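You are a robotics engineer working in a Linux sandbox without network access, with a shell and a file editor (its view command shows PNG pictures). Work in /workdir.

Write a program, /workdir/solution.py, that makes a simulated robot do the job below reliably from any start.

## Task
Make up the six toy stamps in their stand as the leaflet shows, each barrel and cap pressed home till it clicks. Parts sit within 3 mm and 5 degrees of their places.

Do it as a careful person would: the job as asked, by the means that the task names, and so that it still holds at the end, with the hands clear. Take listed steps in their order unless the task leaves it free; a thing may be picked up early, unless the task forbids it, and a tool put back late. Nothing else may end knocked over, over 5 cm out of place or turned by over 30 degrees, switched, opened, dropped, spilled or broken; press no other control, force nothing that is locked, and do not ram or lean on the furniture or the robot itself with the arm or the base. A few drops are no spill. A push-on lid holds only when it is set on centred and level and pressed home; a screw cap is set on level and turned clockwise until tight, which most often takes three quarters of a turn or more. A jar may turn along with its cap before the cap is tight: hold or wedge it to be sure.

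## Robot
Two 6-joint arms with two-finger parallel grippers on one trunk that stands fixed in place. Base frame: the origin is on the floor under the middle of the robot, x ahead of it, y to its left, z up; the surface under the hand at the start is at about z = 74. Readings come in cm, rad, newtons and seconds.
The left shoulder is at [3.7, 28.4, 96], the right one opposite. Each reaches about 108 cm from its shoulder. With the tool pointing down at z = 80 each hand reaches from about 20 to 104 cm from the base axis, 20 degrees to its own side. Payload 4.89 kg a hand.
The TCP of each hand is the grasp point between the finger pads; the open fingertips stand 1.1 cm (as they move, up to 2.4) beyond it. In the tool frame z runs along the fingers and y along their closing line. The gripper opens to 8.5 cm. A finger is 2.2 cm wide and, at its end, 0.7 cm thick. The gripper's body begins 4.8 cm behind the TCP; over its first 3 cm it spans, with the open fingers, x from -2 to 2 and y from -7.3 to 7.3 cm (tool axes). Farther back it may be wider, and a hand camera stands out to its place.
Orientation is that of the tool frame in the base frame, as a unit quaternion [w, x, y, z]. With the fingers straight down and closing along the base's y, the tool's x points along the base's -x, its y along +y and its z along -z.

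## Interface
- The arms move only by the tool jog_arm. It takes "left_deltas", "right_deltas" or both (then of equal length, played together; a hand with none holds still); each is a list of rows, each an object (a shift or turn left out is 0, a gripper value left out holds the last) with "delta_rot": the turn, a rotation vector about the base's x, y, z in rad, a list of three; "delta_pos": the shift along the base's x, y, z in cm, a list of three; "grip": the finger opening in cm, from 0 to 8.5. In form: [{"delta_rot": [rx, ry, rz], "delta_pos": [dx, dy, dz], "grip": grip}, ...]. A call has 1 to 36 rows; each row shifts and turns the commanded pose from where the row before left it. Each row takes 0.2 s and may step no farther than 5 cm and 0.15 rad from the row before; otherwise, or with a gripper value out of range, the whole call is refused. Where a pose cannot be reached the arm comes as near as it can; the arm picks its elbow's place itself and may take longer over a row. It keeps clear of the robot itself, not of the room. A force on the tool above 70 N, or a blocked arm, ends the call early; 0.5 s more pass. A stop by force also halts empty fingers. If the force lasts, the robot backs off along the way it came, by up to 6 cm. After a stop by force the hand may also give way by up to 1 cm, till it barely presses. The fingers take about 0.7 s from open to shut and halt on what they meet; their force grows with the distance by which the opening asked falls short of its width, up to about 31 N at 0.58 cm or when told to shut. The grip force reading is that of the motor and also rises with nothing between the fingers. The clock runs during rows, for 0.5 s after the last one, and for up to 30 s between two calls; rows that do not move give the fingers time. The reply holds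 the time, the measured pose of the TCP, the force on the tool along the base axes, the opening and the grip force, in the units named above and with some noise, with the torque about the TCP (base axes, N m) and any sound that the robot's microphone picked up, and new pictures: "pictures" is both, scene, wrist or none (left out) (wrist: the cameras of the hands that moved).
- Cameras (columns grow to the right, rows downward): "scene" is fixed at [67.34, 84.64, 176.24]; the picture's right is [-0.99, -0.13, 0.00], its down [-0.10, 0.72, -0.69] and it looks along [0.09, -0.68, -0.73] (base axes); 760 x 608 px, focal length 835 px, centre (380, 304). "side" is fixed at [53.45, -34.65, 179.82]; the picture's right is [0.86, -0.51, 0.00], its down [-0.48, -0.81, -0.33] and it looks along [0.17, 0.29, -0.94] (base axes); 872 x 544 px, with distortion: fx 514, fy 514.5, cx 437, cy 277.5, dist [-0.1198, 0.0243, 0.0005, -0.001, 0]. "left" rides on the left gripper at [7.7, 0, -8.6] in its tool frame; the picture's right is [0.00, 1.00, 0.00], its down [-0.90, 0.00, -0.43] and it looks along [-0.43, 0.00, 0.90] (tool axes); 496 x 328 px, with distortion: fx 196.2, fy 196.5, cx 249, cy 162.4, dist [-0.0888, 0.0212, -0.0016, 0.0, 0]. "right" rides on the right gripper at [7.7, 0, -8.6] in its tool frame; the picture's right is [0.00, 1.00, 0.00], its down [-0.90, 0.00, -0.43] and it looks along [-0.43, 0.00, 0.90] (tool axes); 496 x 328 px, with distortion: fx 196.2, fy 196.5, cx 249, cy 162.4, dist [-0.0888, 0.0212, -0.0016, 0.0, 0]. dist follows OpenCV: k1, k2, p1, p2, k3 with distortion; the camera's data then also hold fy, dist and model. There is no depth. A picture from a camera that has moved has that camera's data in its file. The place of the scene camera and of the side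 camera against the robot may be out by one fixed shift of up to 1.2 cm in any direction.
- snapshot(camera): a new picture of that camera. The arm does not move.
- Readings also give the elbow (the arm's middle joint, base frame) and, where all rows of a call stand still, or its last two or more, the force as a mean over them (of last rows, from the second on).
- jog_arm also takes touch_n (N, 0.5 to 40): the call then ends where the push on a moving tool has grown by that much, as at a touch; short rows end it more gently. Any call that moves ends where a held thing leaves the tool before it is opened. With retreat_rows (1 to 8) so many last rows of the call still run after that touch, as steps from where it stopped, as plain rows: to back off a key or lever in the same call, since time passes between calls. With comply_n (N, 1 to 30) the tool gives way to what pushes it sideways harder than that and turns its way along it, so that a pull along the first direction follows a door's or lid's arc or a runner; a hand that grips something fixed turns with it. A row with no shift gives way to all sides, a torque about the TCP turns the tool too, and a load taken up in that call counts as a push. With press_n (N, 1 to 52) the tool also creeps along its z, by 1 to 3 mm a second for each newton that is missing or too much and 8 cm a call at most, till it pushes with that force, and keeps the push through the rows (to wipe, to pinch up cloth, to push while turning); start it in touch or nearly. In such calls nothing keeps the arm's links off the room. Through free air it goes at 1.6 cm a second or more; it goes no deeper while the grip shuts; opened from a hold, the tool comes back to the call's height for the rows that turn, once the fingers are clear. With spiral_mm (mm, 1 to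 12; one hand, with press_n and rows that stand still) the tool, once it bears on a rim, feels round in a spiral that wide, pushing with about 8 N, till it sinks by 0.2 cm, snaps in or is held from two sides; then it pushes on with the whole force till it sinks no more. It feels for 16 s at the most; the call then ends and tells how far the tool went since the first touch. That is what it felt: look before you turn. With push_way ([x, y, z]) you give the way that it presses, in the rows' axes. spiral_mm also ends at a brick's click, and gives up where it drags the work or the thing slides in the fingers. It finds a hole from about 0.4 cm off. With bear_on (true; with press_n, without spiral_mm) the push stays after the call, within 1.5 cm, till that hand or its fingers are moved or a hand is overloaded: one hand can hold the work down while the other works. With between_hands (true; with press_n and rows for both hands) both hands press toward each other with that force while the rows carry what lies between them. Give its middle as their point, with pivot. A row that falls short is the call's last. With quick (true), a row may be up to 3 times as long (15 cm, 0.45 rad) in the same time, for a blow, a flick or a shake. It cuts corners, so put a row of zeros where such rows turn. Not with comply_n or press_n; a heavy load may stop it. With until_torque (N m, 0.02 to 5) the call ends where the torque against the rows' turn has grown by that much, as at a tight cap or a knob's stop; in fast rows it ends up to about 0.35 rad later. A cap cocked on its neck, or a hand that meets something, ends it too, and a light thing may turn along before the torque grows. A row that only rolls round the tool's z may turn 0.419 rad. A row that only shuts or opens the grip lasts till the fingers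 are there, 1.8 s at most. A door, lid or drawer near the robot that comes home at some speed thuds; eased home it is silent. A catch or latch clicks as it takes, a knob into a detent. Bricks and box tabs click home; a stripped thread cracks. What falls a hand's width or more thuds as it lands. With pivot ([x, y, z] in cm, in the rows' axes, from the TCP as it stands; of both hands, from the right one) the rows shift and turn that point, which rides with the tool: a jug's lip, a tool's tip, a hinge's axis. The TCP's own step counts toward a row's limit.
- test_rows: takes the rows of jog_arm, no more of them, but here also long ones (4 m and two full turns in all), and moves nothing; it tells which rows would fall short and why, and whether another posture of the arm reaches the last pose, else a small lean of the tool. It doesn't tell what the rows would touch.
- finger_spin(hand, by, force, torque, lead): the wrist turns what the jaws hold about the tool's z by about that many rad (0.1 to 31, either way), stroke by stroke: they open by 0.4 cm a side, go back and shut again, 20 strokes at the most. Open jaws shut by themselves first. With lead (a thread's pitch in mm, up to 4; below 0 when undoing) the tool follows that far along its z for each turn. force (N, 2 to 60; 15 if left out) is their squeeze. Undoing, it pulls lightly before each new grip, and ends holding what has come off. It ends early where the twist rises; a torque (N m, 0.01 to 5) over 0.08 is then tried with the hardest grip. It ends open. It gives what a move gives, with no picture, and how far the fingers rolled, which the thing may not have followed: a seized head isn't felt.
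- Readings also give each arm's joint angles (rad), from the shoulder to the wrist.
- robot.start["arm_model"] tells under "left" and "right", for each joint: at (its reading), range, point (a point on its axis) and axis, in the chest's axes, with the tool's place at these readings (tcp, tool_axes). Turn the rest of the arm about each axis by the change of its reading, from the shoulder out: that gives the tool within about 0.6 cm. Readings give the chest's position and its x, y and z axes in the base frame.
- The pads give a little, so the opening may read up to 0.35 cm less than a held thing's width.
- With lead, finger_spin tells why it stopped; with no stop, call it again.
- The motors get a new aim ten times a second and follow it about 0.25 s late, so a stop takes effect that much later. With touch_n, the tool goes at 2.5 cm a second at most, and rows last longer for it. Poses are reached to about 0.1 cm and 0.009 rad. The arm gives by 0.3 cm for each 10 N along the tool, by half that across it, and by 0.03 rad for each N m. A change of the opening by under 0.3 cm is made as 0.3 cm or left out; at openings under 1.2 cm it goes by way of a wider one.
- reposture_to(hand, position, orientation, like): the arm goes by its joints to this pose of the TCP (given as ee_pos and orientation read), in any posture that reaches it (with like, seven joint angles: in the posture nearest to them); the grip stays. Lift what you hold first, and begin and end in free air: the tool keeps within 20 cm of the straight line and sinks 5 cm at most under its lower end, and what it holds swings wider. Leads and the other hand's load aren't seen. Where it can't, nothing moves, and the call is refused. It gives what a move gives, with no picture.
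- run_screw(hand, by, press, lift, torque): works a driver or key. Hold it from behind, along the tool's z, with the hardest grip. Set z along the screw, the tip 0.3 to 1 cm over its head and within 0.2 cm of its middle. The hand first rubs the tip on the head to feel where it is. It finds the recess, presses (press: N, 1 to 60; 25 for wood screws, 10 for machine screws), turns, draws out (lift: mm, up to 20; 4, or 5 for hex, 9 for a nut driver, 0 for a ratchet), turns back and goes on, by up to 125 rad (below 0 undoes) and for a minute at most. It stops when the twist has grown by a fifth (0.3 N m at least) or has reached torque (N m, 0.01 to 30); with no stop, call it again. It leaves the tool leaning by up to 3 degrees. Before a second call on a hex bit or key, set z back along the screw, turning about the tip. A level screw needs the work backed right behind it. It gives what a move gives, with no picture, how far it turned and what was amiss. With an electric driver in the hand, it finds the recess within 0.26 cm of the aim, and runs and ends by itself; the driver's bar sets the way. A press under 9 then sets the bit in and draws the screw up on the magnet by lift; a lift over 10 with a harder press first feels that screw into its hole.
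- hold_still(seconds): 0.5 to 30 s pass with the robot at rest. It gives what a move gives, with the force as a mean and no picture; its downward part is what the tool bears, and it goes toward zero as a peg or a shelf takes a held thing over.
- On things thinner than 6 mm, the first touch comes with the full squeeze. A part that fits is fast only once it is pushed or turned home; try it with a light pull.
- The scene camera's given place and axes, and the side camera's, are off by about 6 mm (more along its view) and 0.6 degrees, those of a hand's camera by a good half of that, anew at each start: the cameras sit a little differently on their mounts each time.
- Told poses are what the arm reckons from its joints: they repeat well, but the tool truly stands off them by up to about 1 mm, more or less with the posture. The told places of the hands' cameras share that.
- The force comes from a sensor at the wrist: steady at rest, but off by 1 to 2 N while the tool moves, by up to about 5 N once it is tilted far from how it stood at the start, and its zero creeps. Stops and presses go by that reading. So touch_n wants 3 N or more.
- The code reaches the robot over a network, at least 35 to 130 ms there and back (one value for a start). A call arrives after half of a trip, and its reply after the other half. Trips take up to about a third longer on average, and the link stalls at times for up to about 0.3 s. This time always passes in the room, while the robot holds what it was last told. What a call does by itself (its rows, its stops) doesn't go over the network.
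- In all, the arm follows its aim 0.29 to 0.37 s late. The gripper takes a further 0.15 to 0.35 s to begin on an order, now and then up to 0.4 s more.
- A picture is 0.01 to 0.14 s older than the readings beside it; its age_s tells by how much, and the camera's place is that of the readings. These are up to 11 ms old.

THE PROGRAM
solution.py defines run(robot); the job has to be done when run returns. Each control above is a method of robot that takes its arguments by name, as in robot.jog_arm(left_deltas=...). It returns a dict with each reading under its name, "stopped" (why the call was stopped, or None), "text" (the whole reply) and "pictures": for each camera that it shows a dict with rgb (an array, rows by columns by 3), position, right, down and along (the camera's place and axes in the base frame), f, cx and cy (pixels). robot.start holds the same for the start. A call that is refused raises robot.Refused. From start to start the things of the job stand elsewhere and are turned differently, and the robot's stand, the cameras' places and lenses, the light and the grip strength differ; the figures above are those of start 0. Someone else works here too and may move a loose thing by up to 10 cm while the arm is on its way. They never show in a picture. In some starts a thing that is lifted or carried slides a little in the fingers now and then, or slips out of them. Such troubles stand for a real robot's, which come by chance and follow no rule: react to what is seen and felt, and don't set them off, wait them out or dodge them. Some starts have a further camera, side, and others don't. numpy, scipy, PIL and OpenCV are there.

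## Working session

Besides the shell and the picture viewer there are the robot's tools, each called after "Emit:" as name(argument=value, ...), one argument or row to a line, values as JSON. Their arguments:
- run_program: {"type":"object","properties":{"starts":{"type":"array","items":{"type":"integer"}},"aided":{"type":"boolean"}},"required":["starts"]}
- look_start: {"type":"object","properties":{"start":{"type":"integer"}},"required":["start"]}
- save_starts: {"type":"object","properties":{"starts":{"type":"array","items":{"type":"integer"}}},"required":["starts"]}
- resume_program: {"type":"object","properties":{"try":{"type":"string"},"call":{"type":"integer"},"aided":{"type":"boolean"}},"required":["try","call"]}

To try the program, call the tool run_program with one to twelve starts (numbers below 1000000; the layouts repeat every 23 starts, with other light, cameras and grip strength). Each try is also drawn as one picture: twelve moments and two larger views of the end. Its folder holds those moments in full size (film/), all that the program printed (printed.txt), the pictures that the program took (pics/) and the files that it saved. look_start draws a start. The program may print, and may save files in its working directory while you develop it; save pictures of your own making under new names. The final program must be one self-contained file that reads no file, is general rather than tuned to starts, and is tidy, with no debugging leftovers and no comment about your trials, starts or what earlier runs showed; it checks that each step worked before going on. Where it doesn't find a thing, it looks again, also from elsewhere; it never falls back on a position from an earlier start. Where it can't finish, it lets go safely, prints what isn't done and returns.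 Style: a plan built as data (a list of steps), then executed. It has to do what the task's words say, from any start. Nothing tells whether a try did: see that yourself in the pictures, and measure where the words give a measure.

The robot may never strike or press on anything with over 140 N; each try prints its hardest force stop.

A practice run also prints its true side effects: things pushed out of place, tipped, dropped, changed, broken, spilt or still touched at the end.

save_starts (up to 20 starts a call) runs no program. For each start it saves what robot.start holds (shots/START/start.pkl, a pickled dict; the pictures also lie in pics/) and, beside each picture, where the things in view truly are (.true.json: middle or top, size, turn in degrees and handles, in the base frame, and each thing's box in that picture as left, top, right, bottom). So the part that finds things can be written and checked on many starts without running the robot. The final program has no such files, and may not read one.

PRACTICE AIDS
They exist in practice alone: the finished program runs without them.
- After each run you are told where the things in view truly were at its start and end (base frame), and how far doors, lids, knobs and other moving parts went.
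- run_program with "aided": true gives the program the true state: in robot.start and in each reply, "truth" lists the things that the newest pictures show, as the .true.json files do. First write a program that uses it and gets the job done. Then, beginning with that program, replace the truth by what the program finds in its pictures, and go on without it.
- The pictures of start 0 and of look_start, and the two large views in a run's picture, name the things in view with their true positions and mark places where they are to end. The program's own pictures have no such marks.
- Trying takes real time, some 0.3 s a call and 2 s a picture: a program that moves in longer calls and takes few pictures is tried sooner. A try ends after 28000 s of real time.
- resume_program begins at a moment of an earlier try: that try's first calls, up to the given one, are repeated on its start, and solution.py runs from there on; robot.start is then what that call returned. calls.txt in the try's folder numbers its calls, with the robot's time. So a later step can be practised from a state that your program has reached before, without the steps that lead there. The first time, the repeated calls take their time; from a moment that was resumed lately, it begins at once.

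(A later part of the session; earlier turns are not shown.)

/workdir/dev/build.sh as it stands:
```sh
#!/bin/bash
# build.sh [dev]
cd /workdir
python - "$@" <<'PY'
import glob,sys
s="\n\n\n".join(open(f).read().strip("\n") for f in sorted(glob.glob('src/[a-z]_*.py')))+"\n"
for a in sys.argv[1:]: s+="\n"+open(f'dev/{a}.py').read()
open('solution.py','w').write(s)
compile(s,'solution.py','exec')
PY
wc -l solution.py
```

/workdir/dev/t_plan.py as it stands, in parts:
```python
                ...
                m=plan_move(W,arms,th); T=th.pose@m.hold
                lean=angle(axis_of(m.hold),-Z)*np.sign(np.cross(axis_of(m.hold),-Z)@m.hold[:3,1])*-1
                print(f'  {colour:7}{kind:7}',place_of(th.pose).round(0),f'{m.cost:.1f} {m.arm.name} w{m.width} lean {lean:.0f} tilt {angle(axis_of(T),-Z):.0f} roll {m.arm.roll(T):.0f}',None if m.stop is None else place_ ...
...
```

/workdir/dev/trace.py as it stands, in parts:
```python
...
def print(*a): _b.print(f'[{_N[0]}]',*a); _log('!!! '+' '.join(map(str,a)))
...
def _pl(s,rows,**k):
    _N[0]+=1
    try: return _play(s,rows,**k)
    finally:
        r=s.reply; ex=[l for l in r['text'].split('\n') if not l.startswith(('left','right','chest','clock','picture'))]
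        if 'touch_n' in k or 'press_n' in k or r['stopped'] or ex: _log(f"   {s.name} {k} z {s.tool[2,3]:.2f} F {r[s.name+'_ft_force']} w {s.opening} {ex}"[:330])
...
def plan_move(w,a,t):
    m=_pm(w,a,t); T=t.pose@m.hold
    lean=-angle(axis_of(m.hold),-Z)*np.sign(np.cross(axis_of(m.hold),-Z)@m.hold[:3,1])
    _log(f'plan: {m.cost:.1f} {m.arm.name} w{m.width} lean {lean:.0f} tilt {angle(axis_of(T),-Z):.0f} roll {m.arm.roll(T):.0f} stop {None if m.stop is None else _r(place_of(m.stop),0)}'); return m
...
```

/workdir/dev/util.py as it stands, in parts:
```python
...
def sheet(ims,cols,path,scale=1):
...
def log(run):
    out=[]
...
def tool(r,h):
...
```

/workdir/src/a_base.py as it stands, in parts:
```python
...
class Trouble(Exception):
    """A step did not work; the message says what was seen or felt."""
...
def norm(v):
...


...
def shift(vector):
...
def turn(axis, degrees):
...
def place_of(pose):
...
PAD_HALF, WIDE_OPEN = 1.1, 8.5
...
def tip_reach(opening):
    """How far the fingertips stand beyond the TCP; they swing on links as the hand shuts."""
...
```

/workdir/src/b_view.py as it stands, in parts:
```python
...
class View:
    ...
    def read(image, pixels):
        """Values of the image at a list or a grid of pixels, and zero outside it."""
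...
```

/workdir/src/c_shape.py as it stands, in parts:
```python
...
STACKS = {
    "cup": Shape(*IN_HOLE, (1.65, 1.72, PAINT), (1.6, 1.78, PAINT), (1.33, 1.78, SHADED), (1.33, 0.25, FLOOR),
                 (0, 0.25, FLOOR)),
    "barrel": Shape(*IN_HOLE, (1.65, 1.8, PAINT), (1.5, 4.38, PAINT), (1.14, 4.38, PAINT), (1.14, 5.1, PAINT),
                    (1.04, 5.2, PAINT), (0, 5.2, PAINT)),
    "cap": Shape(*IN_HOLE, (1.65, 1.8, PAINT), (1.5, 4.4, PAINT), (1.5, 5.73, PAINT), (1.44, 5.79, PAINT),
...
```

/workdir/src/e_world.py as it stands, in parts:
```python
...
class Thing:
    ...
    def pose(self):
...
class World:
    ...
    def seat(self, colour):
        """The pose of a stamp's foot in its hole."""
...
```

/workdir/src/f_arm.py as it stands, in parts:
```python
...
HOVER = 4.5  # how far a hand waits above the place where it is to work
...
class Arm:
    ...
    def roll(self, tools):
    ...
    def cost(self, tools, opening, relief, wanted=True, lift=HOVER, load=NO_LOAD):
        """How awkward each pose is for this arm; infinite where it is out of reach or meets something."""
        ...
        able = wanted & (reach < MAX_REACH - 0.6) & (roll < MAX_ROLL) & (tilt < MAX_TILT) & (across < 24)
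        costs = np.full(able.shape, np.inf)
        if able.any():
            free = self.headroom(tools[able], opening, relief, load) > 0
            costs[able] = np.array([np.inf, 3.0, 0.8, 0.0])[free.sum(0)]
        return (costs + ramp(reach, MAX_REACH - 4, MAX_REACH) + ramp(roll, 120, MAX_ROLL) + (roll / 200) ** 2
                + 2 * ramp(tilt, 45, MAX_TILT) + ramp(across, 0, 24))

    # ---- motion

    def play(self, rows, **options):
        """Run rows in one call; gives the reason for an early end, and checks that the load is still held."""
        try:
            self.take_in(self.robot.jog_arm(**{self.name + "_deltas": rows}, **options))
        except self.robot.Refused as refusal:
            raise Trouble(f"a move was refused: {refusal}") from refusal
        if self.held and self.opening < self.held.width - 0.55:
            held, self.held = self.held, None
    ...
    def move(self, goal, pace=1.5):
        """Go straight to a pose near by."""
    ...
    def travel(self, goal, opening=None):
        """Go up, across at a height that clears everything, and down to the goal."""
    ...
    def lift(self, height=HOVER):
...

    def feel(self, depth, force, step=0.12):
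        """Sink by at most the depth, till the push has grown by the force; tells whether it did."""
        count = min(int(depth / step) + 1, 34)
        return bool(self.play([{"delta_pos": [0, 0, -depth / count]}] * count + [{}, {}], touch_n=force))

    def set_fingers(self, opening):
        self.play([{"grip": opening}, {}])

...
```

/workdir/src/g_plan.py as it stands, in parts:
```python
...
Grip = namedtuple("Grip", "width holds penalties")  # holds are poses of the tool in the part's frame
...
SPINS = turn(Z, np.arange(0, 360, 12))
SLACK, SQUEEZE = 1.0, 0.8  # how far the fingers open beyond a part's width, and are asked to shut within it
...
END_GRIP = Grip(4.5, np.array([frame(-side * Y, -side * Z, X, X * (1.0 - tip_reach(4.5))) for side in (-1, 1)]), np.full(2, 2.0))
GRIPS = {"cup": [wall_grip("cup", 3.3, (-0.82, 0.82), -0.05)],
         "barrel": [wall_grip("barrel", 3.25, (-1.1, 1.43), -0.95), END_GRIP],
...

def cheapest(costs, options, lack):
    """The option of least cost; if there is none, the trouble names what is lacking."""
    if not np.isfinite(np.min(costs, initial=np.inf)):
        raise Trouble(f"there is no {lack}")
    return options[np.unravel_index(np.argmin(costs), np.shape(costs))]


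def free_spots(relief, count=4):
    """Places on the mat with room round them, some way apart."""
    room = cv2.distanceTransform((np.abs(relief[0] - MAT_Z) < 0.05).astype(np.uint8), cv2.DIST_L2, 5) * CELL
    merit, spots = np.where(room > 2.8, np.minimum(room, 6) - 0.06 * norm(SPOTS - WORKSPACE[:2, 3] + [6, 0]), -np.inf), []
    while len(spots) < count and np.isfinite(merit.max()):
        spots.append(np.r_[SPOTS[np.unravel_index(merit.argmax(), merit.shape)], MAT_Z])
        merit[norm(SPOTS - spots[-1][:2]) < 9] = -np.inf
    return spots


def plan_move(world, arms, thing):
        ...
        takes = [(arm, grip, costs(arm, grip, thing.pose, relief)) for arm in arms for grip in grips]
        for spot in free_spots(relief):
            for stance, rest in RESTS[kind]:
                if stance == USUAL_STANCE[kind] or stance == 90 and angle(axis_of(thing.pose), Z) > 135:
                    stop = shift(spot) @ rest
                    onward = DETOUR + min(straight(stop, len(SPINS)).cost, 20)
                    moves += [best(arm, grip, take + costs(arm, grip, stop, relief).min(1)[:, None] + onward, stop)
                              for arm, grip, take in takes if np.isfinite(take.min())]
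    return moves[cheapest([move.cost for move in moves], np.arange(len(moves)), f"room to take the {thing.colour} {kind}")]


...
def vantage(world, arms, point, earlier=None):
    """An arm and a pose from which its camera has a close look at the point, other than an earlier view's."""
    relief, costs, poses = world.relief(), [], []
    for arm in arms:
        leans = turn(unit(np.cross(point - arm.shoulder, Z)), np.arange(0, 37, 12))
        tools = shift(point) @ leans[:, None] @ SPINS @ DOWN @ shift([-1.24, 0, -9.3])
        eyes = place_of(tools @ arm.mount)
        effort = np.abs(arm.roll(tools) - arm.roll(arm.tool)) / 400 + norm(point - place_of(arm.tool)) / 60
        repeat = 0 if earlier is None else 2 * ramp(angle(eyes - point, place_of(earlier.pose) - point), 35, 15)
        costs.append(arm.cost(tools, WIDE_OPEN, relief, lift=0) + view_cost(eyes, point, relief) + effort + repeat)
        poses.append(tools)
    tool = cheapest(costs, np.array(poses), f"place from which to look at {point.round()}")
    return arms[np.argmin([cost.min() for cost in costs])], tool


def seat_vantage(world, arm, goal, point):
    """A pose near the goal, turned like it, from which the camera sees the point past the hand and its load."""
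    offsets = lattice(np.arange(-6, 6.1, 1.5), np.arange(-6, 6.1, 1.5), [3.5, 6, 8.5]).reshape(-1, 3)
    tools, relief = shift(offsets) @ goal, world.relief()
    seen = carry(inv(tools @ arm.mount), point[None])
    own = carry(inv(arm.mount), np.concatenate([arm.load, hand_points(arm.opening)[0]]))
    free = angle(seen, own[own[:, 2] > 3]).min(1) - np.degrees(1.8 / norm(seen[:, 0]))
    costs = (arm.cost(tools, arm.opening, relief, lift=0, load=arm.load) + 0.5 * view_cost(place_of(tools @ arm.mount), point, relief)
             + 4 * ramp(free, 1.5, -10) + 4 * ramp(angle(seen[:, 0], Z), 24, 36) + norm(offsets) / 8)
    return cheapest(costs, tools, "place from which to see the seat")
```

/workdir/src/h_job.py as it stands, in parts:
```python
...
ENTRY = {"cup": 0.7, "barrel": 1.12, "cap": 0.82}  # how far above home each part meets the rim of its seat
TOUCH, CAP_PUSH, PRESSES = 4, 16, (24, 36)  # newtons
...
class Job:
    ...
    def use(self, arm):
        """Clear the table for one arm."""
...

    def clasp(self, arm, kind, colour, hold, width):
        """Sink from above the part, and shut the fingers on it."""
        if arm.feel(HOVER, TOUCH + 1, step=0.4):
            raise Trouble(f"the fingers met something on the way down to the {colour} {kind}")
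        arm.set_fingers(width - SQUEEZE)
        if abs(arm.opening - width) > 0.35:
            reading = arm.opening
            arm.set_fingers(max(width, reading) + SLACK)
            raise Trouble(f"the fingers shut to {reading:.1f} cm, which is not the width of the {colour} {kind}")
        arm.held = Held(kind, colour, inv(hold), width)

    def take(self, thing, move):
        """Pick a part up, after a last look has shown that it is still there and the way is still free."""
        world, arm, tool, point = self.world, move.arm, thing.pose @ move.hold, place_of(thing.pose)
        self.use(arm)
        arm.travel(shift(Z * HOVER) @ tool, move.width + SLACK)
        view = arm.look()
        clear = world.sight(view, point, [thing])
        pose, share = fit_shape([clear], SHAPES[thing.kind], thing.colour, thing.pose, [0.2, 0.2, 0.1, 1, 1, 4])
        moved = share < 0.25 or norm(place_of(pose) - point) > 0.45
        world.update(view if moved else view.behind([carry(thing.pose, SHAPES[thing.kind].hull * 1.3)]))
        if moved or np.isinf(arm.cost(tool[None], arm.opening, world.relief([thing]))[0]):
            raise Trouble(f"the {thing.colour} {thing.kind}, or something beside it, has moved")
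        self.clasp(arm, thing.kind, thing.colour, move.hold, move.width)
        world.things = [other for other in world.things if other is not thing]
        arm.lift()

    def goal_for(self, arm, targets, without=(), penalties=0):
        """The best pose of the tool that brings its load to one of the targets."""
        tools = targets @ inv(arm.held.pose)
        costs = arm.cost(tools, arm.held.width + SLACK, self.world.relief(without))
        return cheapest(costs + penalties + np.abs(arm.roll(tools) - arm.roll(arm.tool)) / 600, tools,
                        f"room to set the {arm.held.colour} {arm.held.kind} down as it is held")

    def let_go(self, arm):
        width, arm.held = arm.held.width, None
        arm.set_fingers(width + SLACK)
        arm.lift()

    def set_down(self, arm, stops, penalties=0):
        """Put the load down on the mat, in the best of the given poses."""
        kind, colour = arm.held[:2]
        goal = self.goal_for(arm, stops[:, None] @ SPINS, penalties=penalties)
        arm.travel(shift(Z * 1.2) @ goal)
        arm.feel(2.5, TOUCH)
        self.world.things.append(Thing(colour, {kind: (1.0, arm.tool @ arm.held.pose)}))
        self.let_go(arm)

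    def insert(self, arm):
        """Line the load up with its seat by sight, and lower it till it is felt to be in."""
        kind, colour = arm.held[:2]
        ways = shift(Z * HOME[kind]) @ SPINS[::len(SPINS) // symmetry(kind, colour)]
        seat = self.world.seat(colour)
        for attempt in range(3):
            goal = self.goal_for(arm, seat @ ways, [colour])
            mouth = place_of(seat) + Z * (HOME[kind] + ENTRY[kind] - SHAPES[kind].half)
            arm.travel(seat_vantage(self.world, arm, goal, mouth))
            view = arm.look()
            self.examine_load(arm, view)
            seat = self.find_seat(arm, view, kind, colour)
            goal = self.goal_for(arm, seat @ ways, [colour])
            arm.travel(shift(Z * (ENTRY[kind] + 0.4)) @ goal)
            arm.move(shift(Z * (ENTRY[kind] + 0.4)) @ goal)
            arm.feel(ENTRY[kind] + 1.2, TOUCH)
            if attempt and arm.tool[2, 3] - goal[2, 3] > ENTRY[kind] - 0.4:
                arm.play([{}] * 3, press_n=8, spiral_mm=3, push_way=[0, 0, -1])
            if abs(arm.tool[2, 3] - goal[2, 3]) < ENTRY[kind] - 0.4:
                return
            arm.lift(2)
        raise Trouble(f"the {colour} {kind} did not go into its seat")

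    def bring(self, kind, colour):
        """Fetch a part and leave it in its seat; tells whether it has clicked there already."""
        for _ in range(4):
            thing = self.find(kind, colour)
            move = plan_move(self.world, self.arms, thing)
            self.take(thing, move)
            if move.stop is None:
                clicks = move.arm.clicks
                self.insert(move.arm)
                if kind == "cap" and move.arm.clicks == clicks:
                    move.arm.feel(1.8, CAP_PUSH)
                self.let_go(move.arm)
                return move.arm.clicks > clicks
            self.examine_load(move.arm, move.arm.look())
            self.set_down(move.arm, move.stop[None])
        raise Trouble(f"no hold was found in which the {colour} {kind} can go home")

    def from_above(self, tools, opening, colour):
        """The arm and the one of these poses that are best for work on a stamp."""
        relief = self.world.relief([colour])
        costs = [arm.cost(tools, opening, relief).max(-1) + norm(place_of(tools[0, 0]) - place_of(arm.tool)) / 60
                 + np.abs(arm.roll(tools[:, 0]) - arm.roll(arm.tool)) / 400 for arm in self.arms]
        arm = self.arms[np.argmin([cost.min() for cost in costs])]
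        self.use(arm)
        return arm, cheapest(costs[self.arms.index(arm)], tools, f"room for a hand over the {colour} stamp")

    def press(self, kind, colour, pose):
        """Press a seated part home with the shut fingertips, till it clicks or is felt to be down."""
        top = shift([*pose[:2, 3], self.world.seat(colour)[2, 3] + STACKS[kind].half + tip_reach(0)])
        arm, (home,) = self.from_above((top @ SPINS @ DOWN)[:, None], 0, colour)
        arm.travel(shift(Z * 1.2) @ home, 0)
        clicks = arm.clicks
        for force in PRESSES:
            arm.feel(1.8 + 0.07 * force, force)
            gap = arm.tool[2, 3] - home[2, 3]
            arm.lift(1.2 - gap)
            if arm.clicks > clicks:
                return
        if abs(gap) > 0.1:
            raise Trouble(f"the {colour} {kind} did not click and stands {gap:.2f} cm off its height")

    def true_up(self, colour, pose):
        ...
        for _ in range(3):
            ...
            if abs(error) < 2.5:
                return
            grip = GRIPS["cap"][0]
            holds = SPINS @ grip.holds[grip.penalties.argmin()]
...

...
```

```bash
cd /workdir; cat runs/011_start0/trace.txt | cut -c1-220
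```

```text
[43] get_bearings: stand [84.69, -4.84, 77.3] tilt 0.0 ax 0 x 0.0 mat [83.68, -4.88, 74.6] tilt 0.0 ax 0 x 0.0 things 18
[45] find: red cup 0.88 [80.5, 17.48, 75.5] tilt 0.0 ax 149 x 0.0
[45] plan: 0.2 left w3.3 lean -12 tilt 12 roll 4 stop None
[48]    left {'touch_n': 5} z 77.97 F [0.0, 0.9, 1.0] w 4.28 []
[52] load: red cup d [-0.02, 0.03, 0.06] rot [0.0, 0.8, -0.0] world [87.78, -0.13, 83.46] tilt 0.7 ax -39 x -12.0
[52] find_seat: [-0.03, 0.05, 0.0]
[55]    left {'touch_n': 4} z 79.97 F [0.6, -0.5, 1.9] w 3.24 ["stopped in row 14 (left hand): the force on the tool changed by as much as was asked; the commanded pose now lies on the row's line, as far along as the too
[59] inspect: red cup [87.73, 1.39, 77.49] tilt 0.0 ax -155 x 0.0 off [-0.04, 0.08, -0.01]
[59] fit: ===== red cup done t=135.0,74.2 cpu 14
[61] find: orange cup 0.85 [95.21, 26.36, 75.5] tilt 0.0 ax -132 x -0.0
[61] plan: 0.7 left w3.3 lean -18 tilt 18 roll -1 stop None
[64]    left {'touch_n': 5} z 77.96 F [-1.1, 0.7, 1.8] w 4.36 []
[68] load: orange cup d [-0.05, 0.03, -0.0] rot [-0.0, -0.0, 0.0] world [89.38, -3.33, 83.53] tilt 0.2 ax -11 x -24.1
[68] find_seat: [-0.0, 0.02, 0.0]
[71]    left {'touch_n': 4} z 79.95 F [0.1, 0.6, 2.7] w 3.31 ["stopped in row 13 (left hand): the force on the tool changed by as much as was asked; the commanded pose now lies on the row's line, as far along as the tool
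[75] inspect: orange cup [87.73, -4.79, 77.5] tilt 0.0 ax 174 x 0.0 off [-0.04, 0.04, 0.0]
[75] fit: ===== orange cup done t=169.5,74.2 cpu 16
[78] find: yellow cup 0.85 [86.52, -20.23, 75.5] tilt 0.0 ax -41 x 0.0
[78] plan: 0.1 right w3.3 lean -6 tilt 6 roll 6 stop None
[81]    right {'touch_n': 5} z 77.94 F [0.2, -0.4, -0.3] w 4.32 []
[85] load: yellow cup d [-0.07, 0.0, 0.04] rot [0.0, -0.3, -0.0] world [90.84, -12.41, 80.96] tilt 0.4 ax -125 x 12.0
[85] find_seat: [0.07, -0.01, 0.0]
[88]    right {'touch_n': 4} z 80.26 F [0.8, -0.7, 0.3] w 3.31 ["stopped in row 10 (right hand): the force on the tool changed by as much as was asked; the commanded pose now lies on the row's line, as far along as the t
[91] load: yellow cup d [-0.02, -0.0, 0.03] rot [0.0, -0.1, -0.0] world [90.84, -12.49, 81.02] tilt 0.6 ax -131 x 12.0
[91] find_seat: [0.05, -0.02, 0.0]
[94]    right {'touch_n': 4} z 80.23 F [1.1, -0.1, 1.0] w 3.31 ["stopped in row 10 (right hand): the force on the tool changed by as much as was asked; the commanded pose now lies on the row's line, as far along as the t
[98] inspect: yellow cup [87.86, -11.05, 77.5] tilt 0.0 ax -127 x 0.0 off [0.09, -0.07, -0.0]
[98] fit: ===== yellow cup done t=174.8,223.1 cpu 18
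[100] find: red barrel 0.90 [82.84, -33.84, 76.18] tilt 93.4 ax 112 x -68.1
[100] plan: 0.8 right w3.25 lean -48 tilt 45 roll -107 stop None
[103]    right {'touch_n': 5} z 77.21 F [0.9, -0.9, 0.9] w 4.32 []
[107] load: red barrel d [0.1, 0.0, -0.03] rot [-0.0, -0.1, 0.0] world [89.28, 2.78, 85.51] tilt 0.1 ax -139 x 60.1
[107] find_seat: [0.08, 0.16, 0.0]
[110]    right {'touch_n': 4} z 81.22 F [0.6, 0.5, 0.7] w 3.24 ["stopped in row 15 (right hand): the force on the tool changed by as much as was asked; the commanded pose now lies on the row's line, as far along as the t
[114] inspect: red barrel [87.91, 1.39, 79.56] tilt 0.0 ax -10 x 0.0 off [0.14, 0.07, 0.01]
[115] !!! red barrel: there is no room for a hand over the red stamp
[117] inspect: red barrel [87.81, 1.32, 79.56] tilt 0.0 ax 64 x 0.0 off [0.04, 0.0, 0.01]
[117] !!! red barrel: there is no room for a hand over the red stamp
[120] inspect: red barrel [87.81, 1.28, 79.55] tilt 0.0 ax -116 x 0.0 off [0.05, -0.03, 0.0]
[120] !!! red barrel: there is no room for a hand over the red stamp
[123] inspect: red barrel [87.8, 1.28, 79.55] tilt 0.0 ax -88 x 0.0 off [0.04, -0.03, 0.0]
[123] !!! red barrel: there is no room for a hand over the red stamp
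[126] inspect: red barrel [87.81, 1.28, 79.55] tilt 0.0 ax -110 x 0.0 off [0.04, -0.03, -0.0]
[126] !!! red barrel: there is no room for a hand over the red stamp
[129] inspect: red barrel [87.81, 1.3, 79.55] tilt 0.0 ax 33 x 0.0 off [0.05, -0.02, 0.0]
[129] !!! red barrel: there is no room for a hand over the red stamp
[130] !!! not done: barrel red
```

```bash
cd /workdir; python - <<'EOF'
import sys; sys.path.insert(0,'dev')
from util import *
L=log('011_start0')
for i in (52,68,85,91,98,107,114):
    n,k,r=L[i]
    print(i,[(t['name'],t['centre'],t['tilt']) for t in r['truth'] if t['centre'][2]>77])
for i in range(85,97):
    n,k,r=L[i]; print(i,len(k['right_deltas']),r['right_ee_pos'],r['right_ft_force'],r['right_torque'],r['right_gripper_width'],r['clock'])
print(L[88][2]['text'])
ims=[list(L[i][2]['pictures'].values())[0]['rgb'] for i in (52,68,85,98,102,107)]
sheet(ims,2,'v/a.png',1.5)
EOF
```

```text
52 [('red dust cup', [87.7, -0.2, 83.5], 0)]
68 [('red dust cup', [87.7, 1.4, 77.5], 0), ('orange dust cup', [89.3, -3.3, 83.6], 0)]
85 [('red dust cup', [87.7, 1.4, 77.5], 0), ('orange dust cup', [87.8, -4.8, 77.5], 0), ('yellow dust cup', [90.7, -12.4, 81.0], 0)]
91 [('red dust cup', [87.7, 1.4, 77.5], 0), ('orange dust cup', [87.8, -4.8, 77.5], 0), ('yellow dust cup', [90.7, -12.5, 81.1], 1)]
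98 [('red dust cup', [87.7, 1.4, 77.5], 0), ('orange dust cup', [87.8, -4.8, 77.5], 0), ('yellow dust cup', [87.8, -11.0, 77.5], 0)]
107 [('red dust cup', [87.7, 1.4, 77.5], 0), ('orange dust cup', [87.8, -4.8, 77.5], 0), ('yellow dust cup', [87.8, -11.0, 77.5], 0), ('red stamp barrel', [89.2, 2.7, 85.5], 0)]
114 [('red dust cup', [87.8, 1.3, 77.5], 0), ('orange dust cup', [87.8, -4.8, 77.5], 0), ('yellow dust cup', [87.8, -11.0, 77.5], 0), ('red stamp barrel', [87.8, 1.3, 79.7], 0)]
85 1 [91.07, -12.38, 83.42] [0.0, -0.5, 0.1] [0.08, -0.03, 0.02] 3.31 201.4
86 4 [88.05, -10.98, 81.12] [-0.1, -0.8, 0.1] [0.14, -0.03, 0.01] 3.31 203.1
87 1 [88.13, -10.89, 80.98] [-0.3, -0.7, -0.1] [0.09, -0.06, 0.01] 3.31 204.0
88 18 [88.15, -10.9, 80.26] [0.8, -0.7, 0.3] [0.03, 0.09, 0.01] 3.31 206.6
89 3 [88.12, -10.9, 82.2] [0.0, -0.2, -0.1] [0.03, -0.01, 0.0] 3.31 207.9
90 4 [91.03, -12.45, 83.5] [0.1, -0.2, 0.2] [0.04, 0.0, 0.02] 3.31 209.6
91 1 [91.04, -12.46, 83.5] [0.1, -0.3, 0.3] [0.05, -0.01, 0.02] 3.31 210.6
92 4 [88.1, -10.94, 81.06] [0.2, -0.6, 0.1] [0.1, 0.02, 0.0] 3.31 212.3
93 1 [87.98, -10.97, 81.06] [0.1, -0.5, 0.0] [0.09, 0.01, 0.01] 3.31 213.2
94 18 [88.06, -10.98, 80.23] [1.1, -0.1, 1.0] [0.02, 0.06, 0.01] 3.31 215.8
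95 2 [88.06, -10.98, 80.23] [0.5, -0.2, 0.2] [0.03, 0.05, 0.01] 4.32 217.2
96 5 [88.01, -10.97, 84.76] [0.1, -0.5, -0.3] [0.1, 0.01, 0.02] 4.32 218.9
clock: 206.6
left_ee_pos: [51.98, 41.98, 100.01]
left_orientation: [-0.001, -0.004, 1.0, -0.001]
left_ft_force: [-0.1, 0.0, 0.8]
left_torque: [0.02, -0.03, 0.0]
left_gripper_width: 4.32
left_grip_force: 0.0
left_joint angles: [-0.297, -0.059, 0.0, 2.0, 1.939, 1.569, -0.288]
left_elbow: [3.8, 40.6, 138.41]
right_ee_pos: [88.15, -10.9, 80.26]
right_orientation: [0.048, -0.104, 0.993, 0.004]
right_ft_force: [0.8, -0.7, 0.3]
right_torque: [0.03, 0.09, 0.01]
right_gripper_width: 3.31
right_grip_force: 30.2
right_joint angles: [0.209, 1.079, 0.0, 0.824, 1.998, 1.573, 0.0]
right_elbow: [42.5, -33.49, 116.11]
right joints allow a turn about the tool's z of: [2.967, -2.967]
chest position: [-0.0, 0.0, 96.01]
chest axes: [[1.0, 0.0, 0.0], [0.0, 1.0, 0.0], [0.0, 0.0, 1.0]]
stopped in row 10 (right hand): the force on the tool changed by as much as was asked; the commanded pose now lies on the row's line, as far along as the tool got
```

View /workdir/v/a.png

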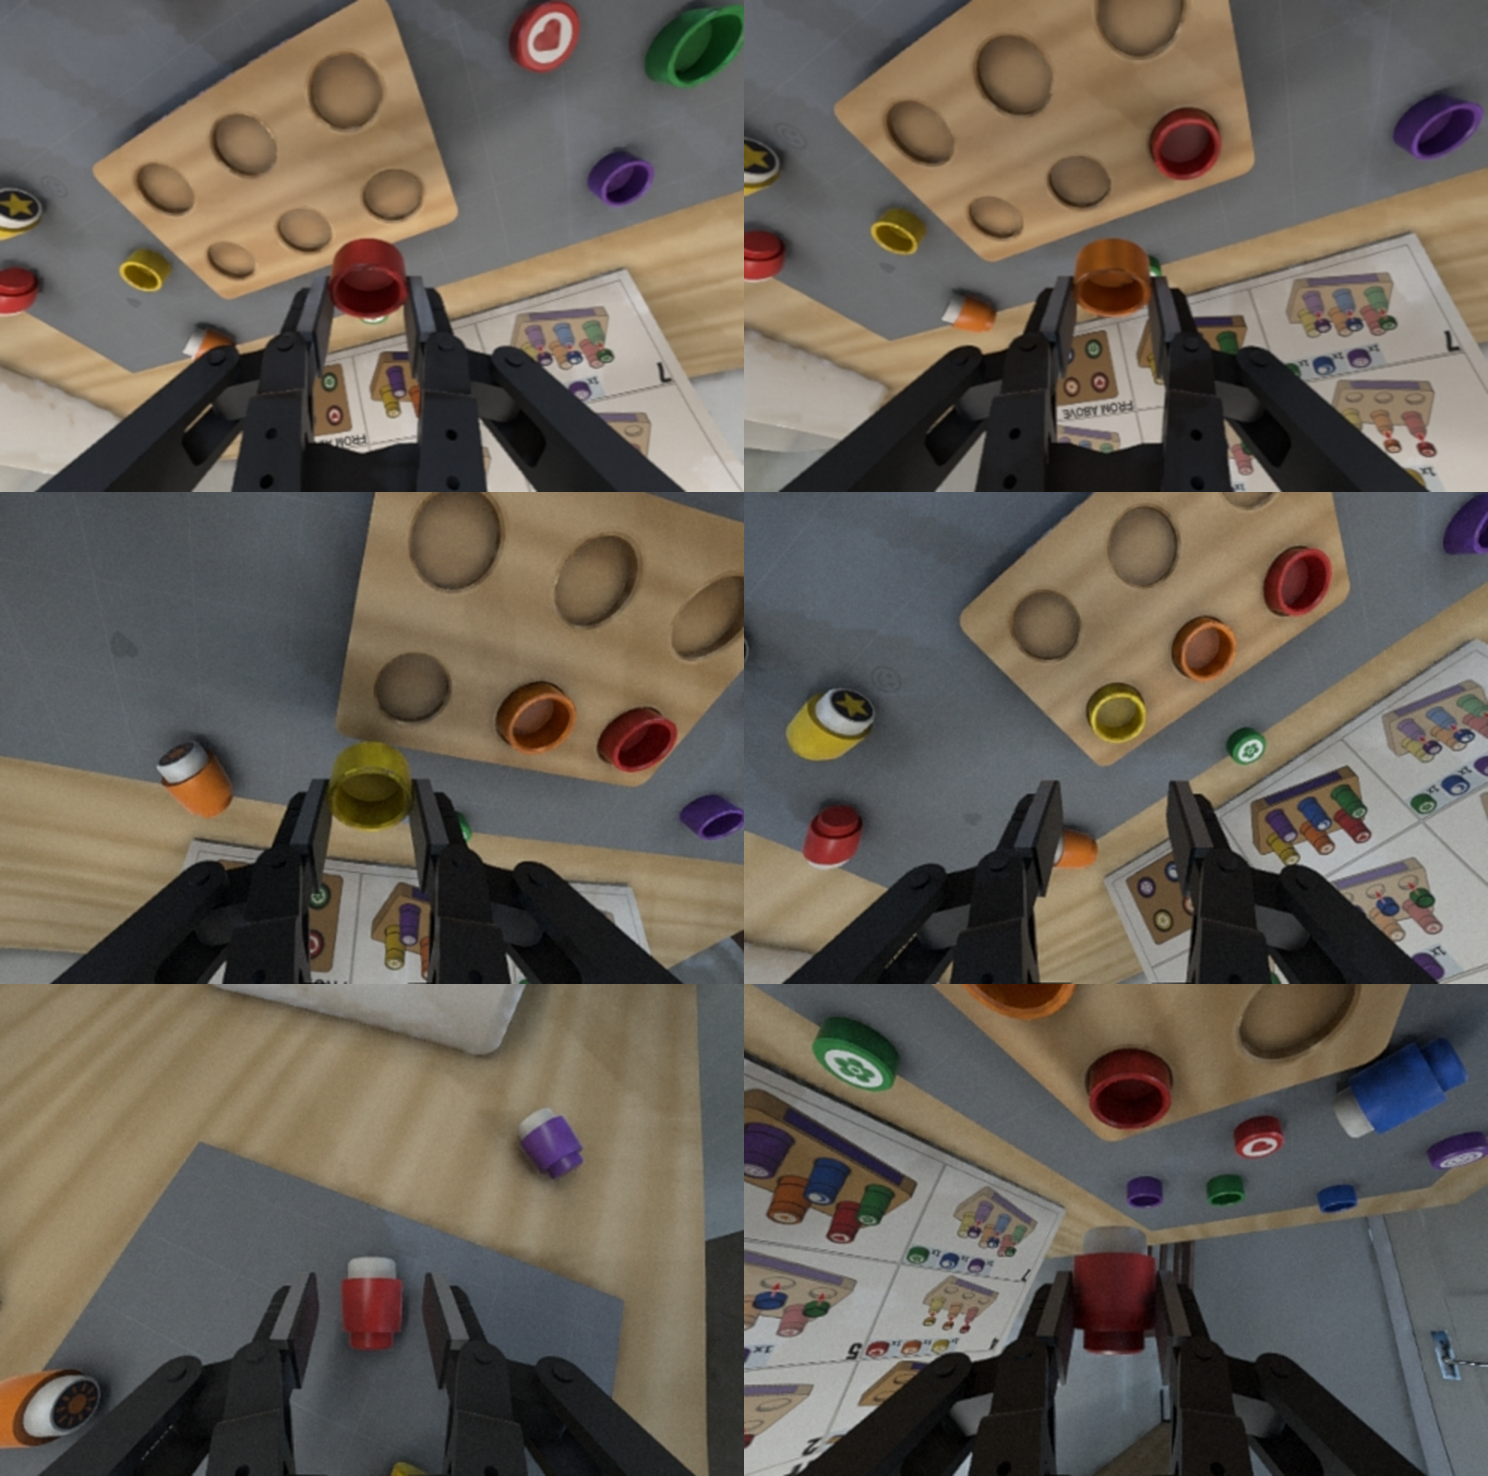

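```bash
cd /workdir; python - <<'EOF'
import sys; sys.path.insert(0,'dev')
from util import *
np.set_printoptions(suppress=True,precision=2)
L=log('011_start0')
cmd={h:tool(L[0][2],h) for h in('left','right')}
for i,(n,k,r) in enumerate(L):
    if i==0: continue
    for h in cmd:
        if h+'_deltas' in k:
            for row in k[h+'_deltas']:
                cmd[h][:3,3]+=row.get('delta_pos',[0,0,0]); cmd[h][:3,:3]=Rot.from_rotvec(row.get('delta_rot',[0,0,0])).as_matrix()@cmd[h][:3,:3]
            T=tool(r,h)
            if r['stopped']: cmd[h][2,3]=T[2,3]
            if 28<i<112: print(i,h[0],len(k[h+'_deltas']),T[:3,3]-cmd[h][:3,3],np.degrees(Rot.from_matrix(T[:3,:3]@cmd[h][:3,:3].T).as_rotvec()),'STOP' if r['stopped'] else '')
EOF
```

```text
29 r 17 [ 0.    0.05 -0.05] [-0.02  0.3  -0.16] 
30 r 1 [ 0.    0.05 -0.05] [-0.02  0.3  -0.27] 
31 r 17 [ 0.03  0.01 -0.08] [-0.04  0.1   0.02] 
32 r 1 [ 0.03  0.02 -0.08] [-0.04  0.1   0.02] 
33 r 18 [ 0.05 -0.   -0.12] [-0.02  0.24 -0.08] 
34 r 1 [ 0.05 -0.   -0.11] [-0.02  0.24 -0.08] 
35 r 18 [ 0.02 -0.02 -0.12] [-0.05 -0.1   0.16] 
36 l 23 [-0.1   0.08  0.02] [ 0.1  -0.02  0.16] 
37 l 1 [-0.11  0.07  0.02] [ 0.1  -0.02  0.16] 
38 l 17 [-0.02  0.02 -0.01] [ 0.28 -0.14 -0.3 ] 
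39 l 1 [-0.02  0.02 -0.01] [ 0.28 -0.14 -0.3 ] 
40 l 17 [-0.05  0.02 -0.04] [ 0.16 -0.09 -0.25] 
41 l 1 [-0.04  0.02 -0.03] [ 0.16 -0.09 -0.25] 
42 l 18 [-0.09  0.04 -0.01] [0.05 0.   0.34] 
43 l 1 [-0.08  0.04 -0.02] [0.05 0.   0.34] 
44 l 10 [-0.07  0.08  0.  ] [ 0.01 -0.28 -0.07] 
45 l 1 [-0.07  0.06  0.  ] [ 0.01 -0.28 -0.07] 
46 l 6 [-0.08  0.02 -0.  ] [ 0.09 -0.05  0.06] 
47 l 1 [-0.07  0.02  0.04] [ 0.09 -0.05  0.06] 
48 l 14 [-0.02  0.   -0.02] [ 0.09 -0.05  0.06] 
49 l 2 [-0.02  0.   -0.02] [ 0.09 -0.05  0.06] 
50 l 5 [-0.07  0.01 -0.05] [ 0.09 -0.05  0.06] 
51 l 9 [-0.11  0.02 -0.05] [ 0.25 -0.19  0.05] 
52 l 1 [-0.11  0.04 -0.03] [ 0.25 -0.19  0.05] 
53 l 4 [-0.06  0.01 -0.02] [ 0.   -0.28 -0.06] 
54 l 1 [-0.01 -0.01 -0.06] [-0.25 -0.38 -0.17] 
55 l 18 [-0.01  0.03  0.  ] [ 0.02 -0.2  -0.15] STOP
56 l 2 [-0.01  0.03  0.  ] [ 0.02 -0.2  -0.15] 
57 l 5 [-0.05  0.01  0.02] [ 0.02 -0.2  -0.15] 
58 l 3 [-0.11  0.03 -0.  ] [ 0.19  0.02 -0.06] 
59 l 1 [-0.12  0.03 -0.01] [ 0.19  0.02 -0.06] 
60 l 11 [-0.09  0.06  0.  ] [-0.03  0.12 -0.08] 
61 l 1 [-0.09  0.05  0.  ] [-0.03  0.12 -0.08] 
62 l 5 [-0.04  0.09 -0.01] [-0.   -0.08 -0.31] 
63 l 1 [-0.04  0.09  0.  ] [-0.   -0.08 -0.31] 
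64 l 14 [-0.09  0.08 -0.07] [-0.   -0.08 -0.31] 
65 l 2 [-0.08  0.09 -0.06] [ 0.05 -0.08  0.05] 
66 l 5 [-0.1   0.04 -0.04] [ 0.05 -0.08  0.05] 
67 l 13 [-0.04  0.05 -0.03] [ 0.02  0.13 -0.06] 
68 l 1 [-0.04  0.04 -0.03] [ 0.02  0.13 -0.06] 
69 l 4 [-0.12  0.03  0.01] [ 0.17 -0.25 -0.18] 
70 l 1 [-0.07  0.06 -0.1 ] [ 0.24 -0.03  0.24] 
71 l 18 [-0.06  0.05  0.  ] [ 0.1  -0.12  0.23] STOP
72 l 2 [-0.07  0.05 -0.02] [ 0.24 -0.03  0.24] 
73 l 5 [-0.06  0.07  0.03] [ 0.24 -0.03  0.24] 
74 l 19 [-0.05  0.06 -0.03] [ 0.37  0.11 -0.24] 
75 l 1 [-0.05  0.06 -0.03] [ 0.37  0.11 -0.24] 
76 l 22 [-0.06  0.02 -0.02] [ 0.17 -0.09  0.16] 
77 r 29 [ 0.03  0.01 -0.16] [-0.19  0.18 -0.09] 
78 r 1 [ 0.03 -0.   -0.15] [-0.09  0.12 -0.09] 
79 r 26 [-0.   -0.02 -0.09] [-0.31 -0.06  0.1 ] 
80 r 1 [-0.   -0.03 -0.09] [-0.31 -0.06  0.1 ] 
81 r 14 [ 0.01 -0.04 -0.14] [-0.31 -0.06  0.1 ] 
82 r 2 [ 0.01 -0.04 -0.14] [-0.31 -0.06  0.1 ] 
83 r 5 [-0.03 -0.04 -0.18] [-0.31 -0.06  0.1 ] 
84 r 6 [-0.05  0.02 -0.19] [-0.   -0.09  0.05] 
85 r 1 [-0.03  0.   -0.19] [-0.   -0.09  0.05] 
86 r 4 [-0.06 -0.03 -0.13] [-0.15 -0.03 -0.02] 
87 r 1 [-0.01  0.04 -0.21] [-0.32  0.14 -0.09] 
88 r 18 [0.01 0.03 0.  ] [-0.32  0.14 -0.09] STOP
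89 r 3 [-0.02  0.03 -0.06] [-0.32  0.14 -0.09] 
90 r 4 [-0.06  0.03 -0.02] [ 0.15 -0.2  -0.13] 
91 r 1 [-0.05  0.02 -0.02] [ 0.15 -0.2  -0.13] 
92 r 4 [ 0.01  0.04 -0.04] [-0.05 -0.1   0.35] 
93 r 1 [-0.05  0.03 -0.06] [-0.22 -0.    0.27] 
94 r 18 [0.03 0.02 0.  ] [-0.1   0.01  0.27] STOP
95 r 2 [0.03 0.02 0.  ] [-0.1   0.01  0.27] 
96 r 5 [-0.02  0.03  0.03] [-0.1   0.01  0.27] 
97 r 12 [-0.06 -0.03  0.02] [-0.    0.08  0.18] 
98 r 1 [-0.06 -0.02  0.01] [-0.01  0.09  0.21] 
99 r 10 [-0.   -0.03  0.07] [-0.13  0.02 -0.03] 
100 r 1 [-0.    0.    0.06] [-0.13  0.02 -0.03] 
101 r 31 [0.04 0.02 0.01] [-0.    0.09  0.14] 
102 r 1 [ 0.03  0.03 -0.  ] [-0.    0.09  0.14] 
103 r 14 [-0.01  0.   -0.06] [-0.    0.09  0.14] 
104 r 2 [-0.01  0.   -0.06] [-0.    0.09  0.14] 
105 r 5 [-0.04 -0.02 -0.05] [-0.    0.09  0.14] 
106 r 28 [ 0.03  0.03 -0.03] [-0.21 -0.14  0.34] 
107 r 1 [ 0.03  0.03 -0.03] [-0.14 -0.17  0.17] 
108 r 4 [ 0.03  0.08 -0.  ] [-0.09 -0.22  0.26] 
109 r 1 [0.02 0.13 0.01] [-0.04 -0.21 -0.01] 
110 r 22 [0.04 0.02 0.  ] [-0.11 -0.31 -0.12] STOP
111 r 2 [0.03 0.02 0.  ] [-0.11 -0.31 -0.12] 
```

```bash
cd /workdir; python - <<'EOF'
def sub(f,a,b,n=1):
    s=open(f).read(); assert a in s,(f,a); open(f,'w').write(s.replace(a,b) if n==0 else s.replace(a,b,n))
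def between(f,a,b,new):
    s=open(f).read(); i=s.index(a); j=s.index(b,i) if b else len(s); open(f,'w').write(s[:i]+new+s[j:])
f='src/f_arm.py'
between(f,"    def feel(","    def set_fingers",'''    def feel(self, goal, force, beyond=0.0, step=0.12):
        """Sink to the goal and so far beyond it, unless the push grows by the force first; tells whether it did."""
        x, y, z = place_of(goal) - place_of(self.tool) - Z * beyond
        count = min(int(abs(z) / step) + 1, 34)
        rows = [{"delta_pos": [x, y, z / count]}] + [{"delta_pos": [0, 0, z / count]}] * (count - 1)
        return bool(self.play(rows + [{}, {}], touch_n=force))

''')
sub(f,'''    # ---- motion
''','''    def effort(self, tools):
        """A small cost for the way from here to each pose."""
        return np.abs(self.roll(tools) - self.roll(self.tool)) / 400 + norm(place_of(tools) - place_of(self.tool)) / 80

    # ---- motion
''')
g='src/g_plan.py'
between(g,"def cheapest","def free_spots",'''def cheapest(costs, lack):
    """The index of the least cost; if all are infinite, the trouble names what is lacking."""
    if not np.isfinite(np.min(costs, initial=np.inf)):
        raise Trouble(f"there is no {lack}")
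    return np.unravel_index(np.argmin(costs), np.shape(costs))


''')
sub(g,'''    return moves[cheapest([move.cost for move in moves], np.arange(len(moves)), f"room to take the {thing.colour} {kind}")]
''','''    return moves[cheapest([move.cost for move in moves], f"room to take the {thing.colour} {kind}")[0]]


def plan_on_stamp(world, arms, colour, grip, poses):
    """The best arm and hold for work on a stamp, in which the hand goes through all the poses."""
    relief, holds = world.relief([colour]), SPINS @ grip.holds[:, None]
    costs = [np.max([arm.cost(pose @ holds, grip.width + SLACK, relief) for pose in poses], axis=0)
             + grip.penalties[:, None] + arm.effort(poses[0] @ holds) for arm in arms]
    arm, hold, spin = cheapest(costs, f"room for a hand over the {colour} stamp")
    return arms[arm], holds[hold, spin]
''')
sub(g,'''        effort = np.abs(arm.roll(tools) - arm.roll(arm.tool)) / 400 + norm(point - place_of(arm.tool)) / 60
''','')
sub(g,"+ effort + repeat","+ arm.effort(tools) + repeat")
sub(g,'''    tool = cheapest(costs, np.array(poses), f"place from which to look at {point.round()}")
    return arms[np.argmin([cost.min() for cost in costs])], tool
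''','''    arm, lean, spin = cheapest(costs, f"place from which to look at {point.round()}")
    return arms[arm], poses[arm][lean, spin]
''')
sub(g,'''    return cheapest(costs, tools, "place from which to see the seat")''','''    return tools[cheapest(costs, "place from which to see the seat")]''')
sub(g,'''GRIPS = {"cup"''','''FINGERTIPS = Grip(0, np.array([turn(Y, 180 - lean) @ shift([-PAD_HALF * np.sign(lean), 0, -tip_reach(0)])
                               for lean in range(-24, 25, 6)]), np.abs(np.arange(-24, 25, 6)) / 12)
GRIPS = {"cup"''')
h='src/h_job.py'
between(h,"    def clasp(","        arm.set_fingers(width - SQUEEZE)",'''    def clasp(self, arm, kind, colour, pose, hold, width):
        """Sink from above the part, and shut the fingers on it."""
        if arm.feel(pose @ hold, TOUCH + 1, step=0.4):
            raise Trouble(f"the fingers met something on the way down to the {colour} {kind}")
''')
sub(h,"self.clasp(arm, thing.kind, thing.colour, move.hold, move.width)","self.clasp(arm, thing.kind, thing.colour, thing.pose, move.hold, move.width)")
between(h,"        return cheapest(costs + penalties","    def let_go",'''        return tools[cheapest(costs + penalties + arm.effort(tools),
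                              f"room to set the {arm.held.colour} {arm.held.kind} down as it is held")]

''')
sub(h,"arm.feel(2.5, TOUCH)","arm.feel(goal, TOUCH, beyond=1.3)")
between(h,"            arm.travel(shift(Z * (ENTRY[kind] + 0.4)) @ goal)","            arm.lift(2)",'''            arm.travel(shift(Z * (ENTRY[kind] + 1.7)) @ goal)
            arm.move(shift(Z * (ENTRY[kind] + 0.5)) @ goal, pace=0.8)
            arm.feel(goal, TOUCH, beyond=0.8)
            if arm.tool[2, 3] - goal[2, 3] > 0.25:
                arm.feel(shift(Z * (goal[2, 3] - arm.tool[2, 3])) @ arm.tool, TOUCH + 2, beyond=0.8)
            if attempt and arm.tool[2, 3] - goal[2, 3] > ENTRY[kind] - 0.4:
                arm.play([{}] * 3, press_n=8, spiral_mm=3, push_way=[0, 0, -1])
            if abs(arm.tool[2, 3] - goal[2, 3]) < ENTRY[kind] - 0.4:
                return
''')
sub(h,"move.arm.feel(1.8, CAP_PUSH)","move.arm.feel(move.arm.tool, CAP_PUSH, beyond=1.8)")
between(h,"    def from_above(","    def press(","")
between(h,"        top = shift([*pose[:2, 3]","        clicks = arm.clicks",'''        top = shift([*pose[:2, 3], self.world.seat(colour)[2, 3] + STACKS[kind].half])
        arm, hold = plan_on_stamp(self.world, self.arms, colour, FINGERTIPS, [top])
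        home = top @ hold
        self.use(arm)
        arm.travel(shift(Z * 1.2) @ home, 0)
''')
sub(h,"arm.feel(1.8 + 0.07 * force, force)","arm.feel(home, force, beyond=0.6 + 0.07 * force)")
between(h,'''            grip = GRIPS["cap"][0]''',"            self.let_go(arm)\n            if (pose",'''            grip, upright = GRIPS["cap"][0], pose @ turn(Z, -error)
            arm, hold = plan_on_stamp(self.world, self.arms, colour, grip, [pose, upright])
            self.use(arm)
            arm.travel(shift(Z * HOVER) @ pose @ hold, grip.width + SLACK)
            self.clasp(arm, "cap", colour, pose, hold, grip.width)
            arm.move(upright @ hold)
''')
t='dev/trace.py'
sub(t,"lean=-angle","lean=angle")
sub(t,'''ex=[l for l in''','''ex=[l[:75] for l in''')
EOF
dev/build.sh trace rec
```

```text
1517 solution.py
```

Emit:
run_program(
  starts=[0],
  aided=true,
)

```text
start 0: the program ran to its end; ended at 1058 s after 413 calls; force stops 0; side effects: none; picture: runs/012_start0/film.png
truly, at the start (base frame, cm): red dust cup middle [80.5, 17.5, 75.5], turned -146.0 degrees; orange dust cup middle [95.2, 26.4, 75.5], turned 127.0 degrees; yellow dust cup middle [86.5, -20.2, 75.5], turned 95.0 degrees; green dust cup middle [86.9, 18.7, 75.5], turned -96.0 degrees; blue dust cup middle [77.2, 26.2, 75.5], turned -40.0 degrees; purple dust cup middle [93.5, 15.5, 75.5], turned -123.0 degrees; red stamp barrel middle [82.5, -33.9, 76.2], turned 109.0 degrees; red picture cap middle [83.4, 11.5, 75.3], turned 122.0 degrees; orange stamp barrel middle [96.5, -21.9, 76.2], turned 24.0 degrees; orange picture cap middle [72.9, -3.7, 75.3], turned -116.0 degrees; yellow stamp barrel middle [77.7, -24.9, 76.2], turned -87.0 degrees; yellow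 picture cap middle [73.5, 3.5, 75.3], turned 110.0 degrees; green stamp barrel middle [70.5, -25.5, 76.2], turned -141.0 degrees; green picture cap middle [98.6, -4.8, 75.3], turned -180.0 degrees; blue stamp barrel middle [76.9, 9.0, 76.2], turned -147.0 degrees; blue picture cap middle [68.3, -12.1, 75.3], turned 44.0 degrees
truly, at the end (base frame, cm): red dust cup middle [87.9, 1.4, 77.5], turned -159.0 degrees; orange dust cup middle [87.8, -4.8, 77.5], turned 104.0 degrees; yellow dust cup middle [87.8, -11.0, 77.5], turned 107.0 degrees; green dust cup middle [81.6, 1.3, 77.5], turned -108.0 degrees; blue dust cup middle [81.6, -4.9, 77.5], turned -161.0 degrees; purple dust cup middle [81.7, -11.0, 77.5], turned -147.0 degrees; red stamp barrel middle [87.9, 1.4, 79.6], turned -95.0 degrees; red picture cap middle [87.9, 1.4, 81.7], turned -90.0 degrees; orange stamp barrel middle [87.8, -4.8, 79.6], turned -120.0 degrees; orange picture cap middle [87.8, -4.8, 81.7], turned -126.0 degrees; yellow stamp barrel middle [87.8, -11.0, 79.6], turned 180.0 degrees; yellow picture cap middle [87.8, -11.0, 81.7], turned 126.0 degrees; green stamp barrel middle [81.6, 1.3, 79.6], turned 124.0 degrees; green picture cap middle [81.6, 1.3, 81.7], turned -164.0 degrees; blue stamp barrel middle [81.6, -4.9, 79.6], turned 123.0 degrees; blue picture cap middle [81.6, -4.9, 81.7], turned -96.0 degrees
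[167] red cap: the red cap, or something beside it, has moved
```

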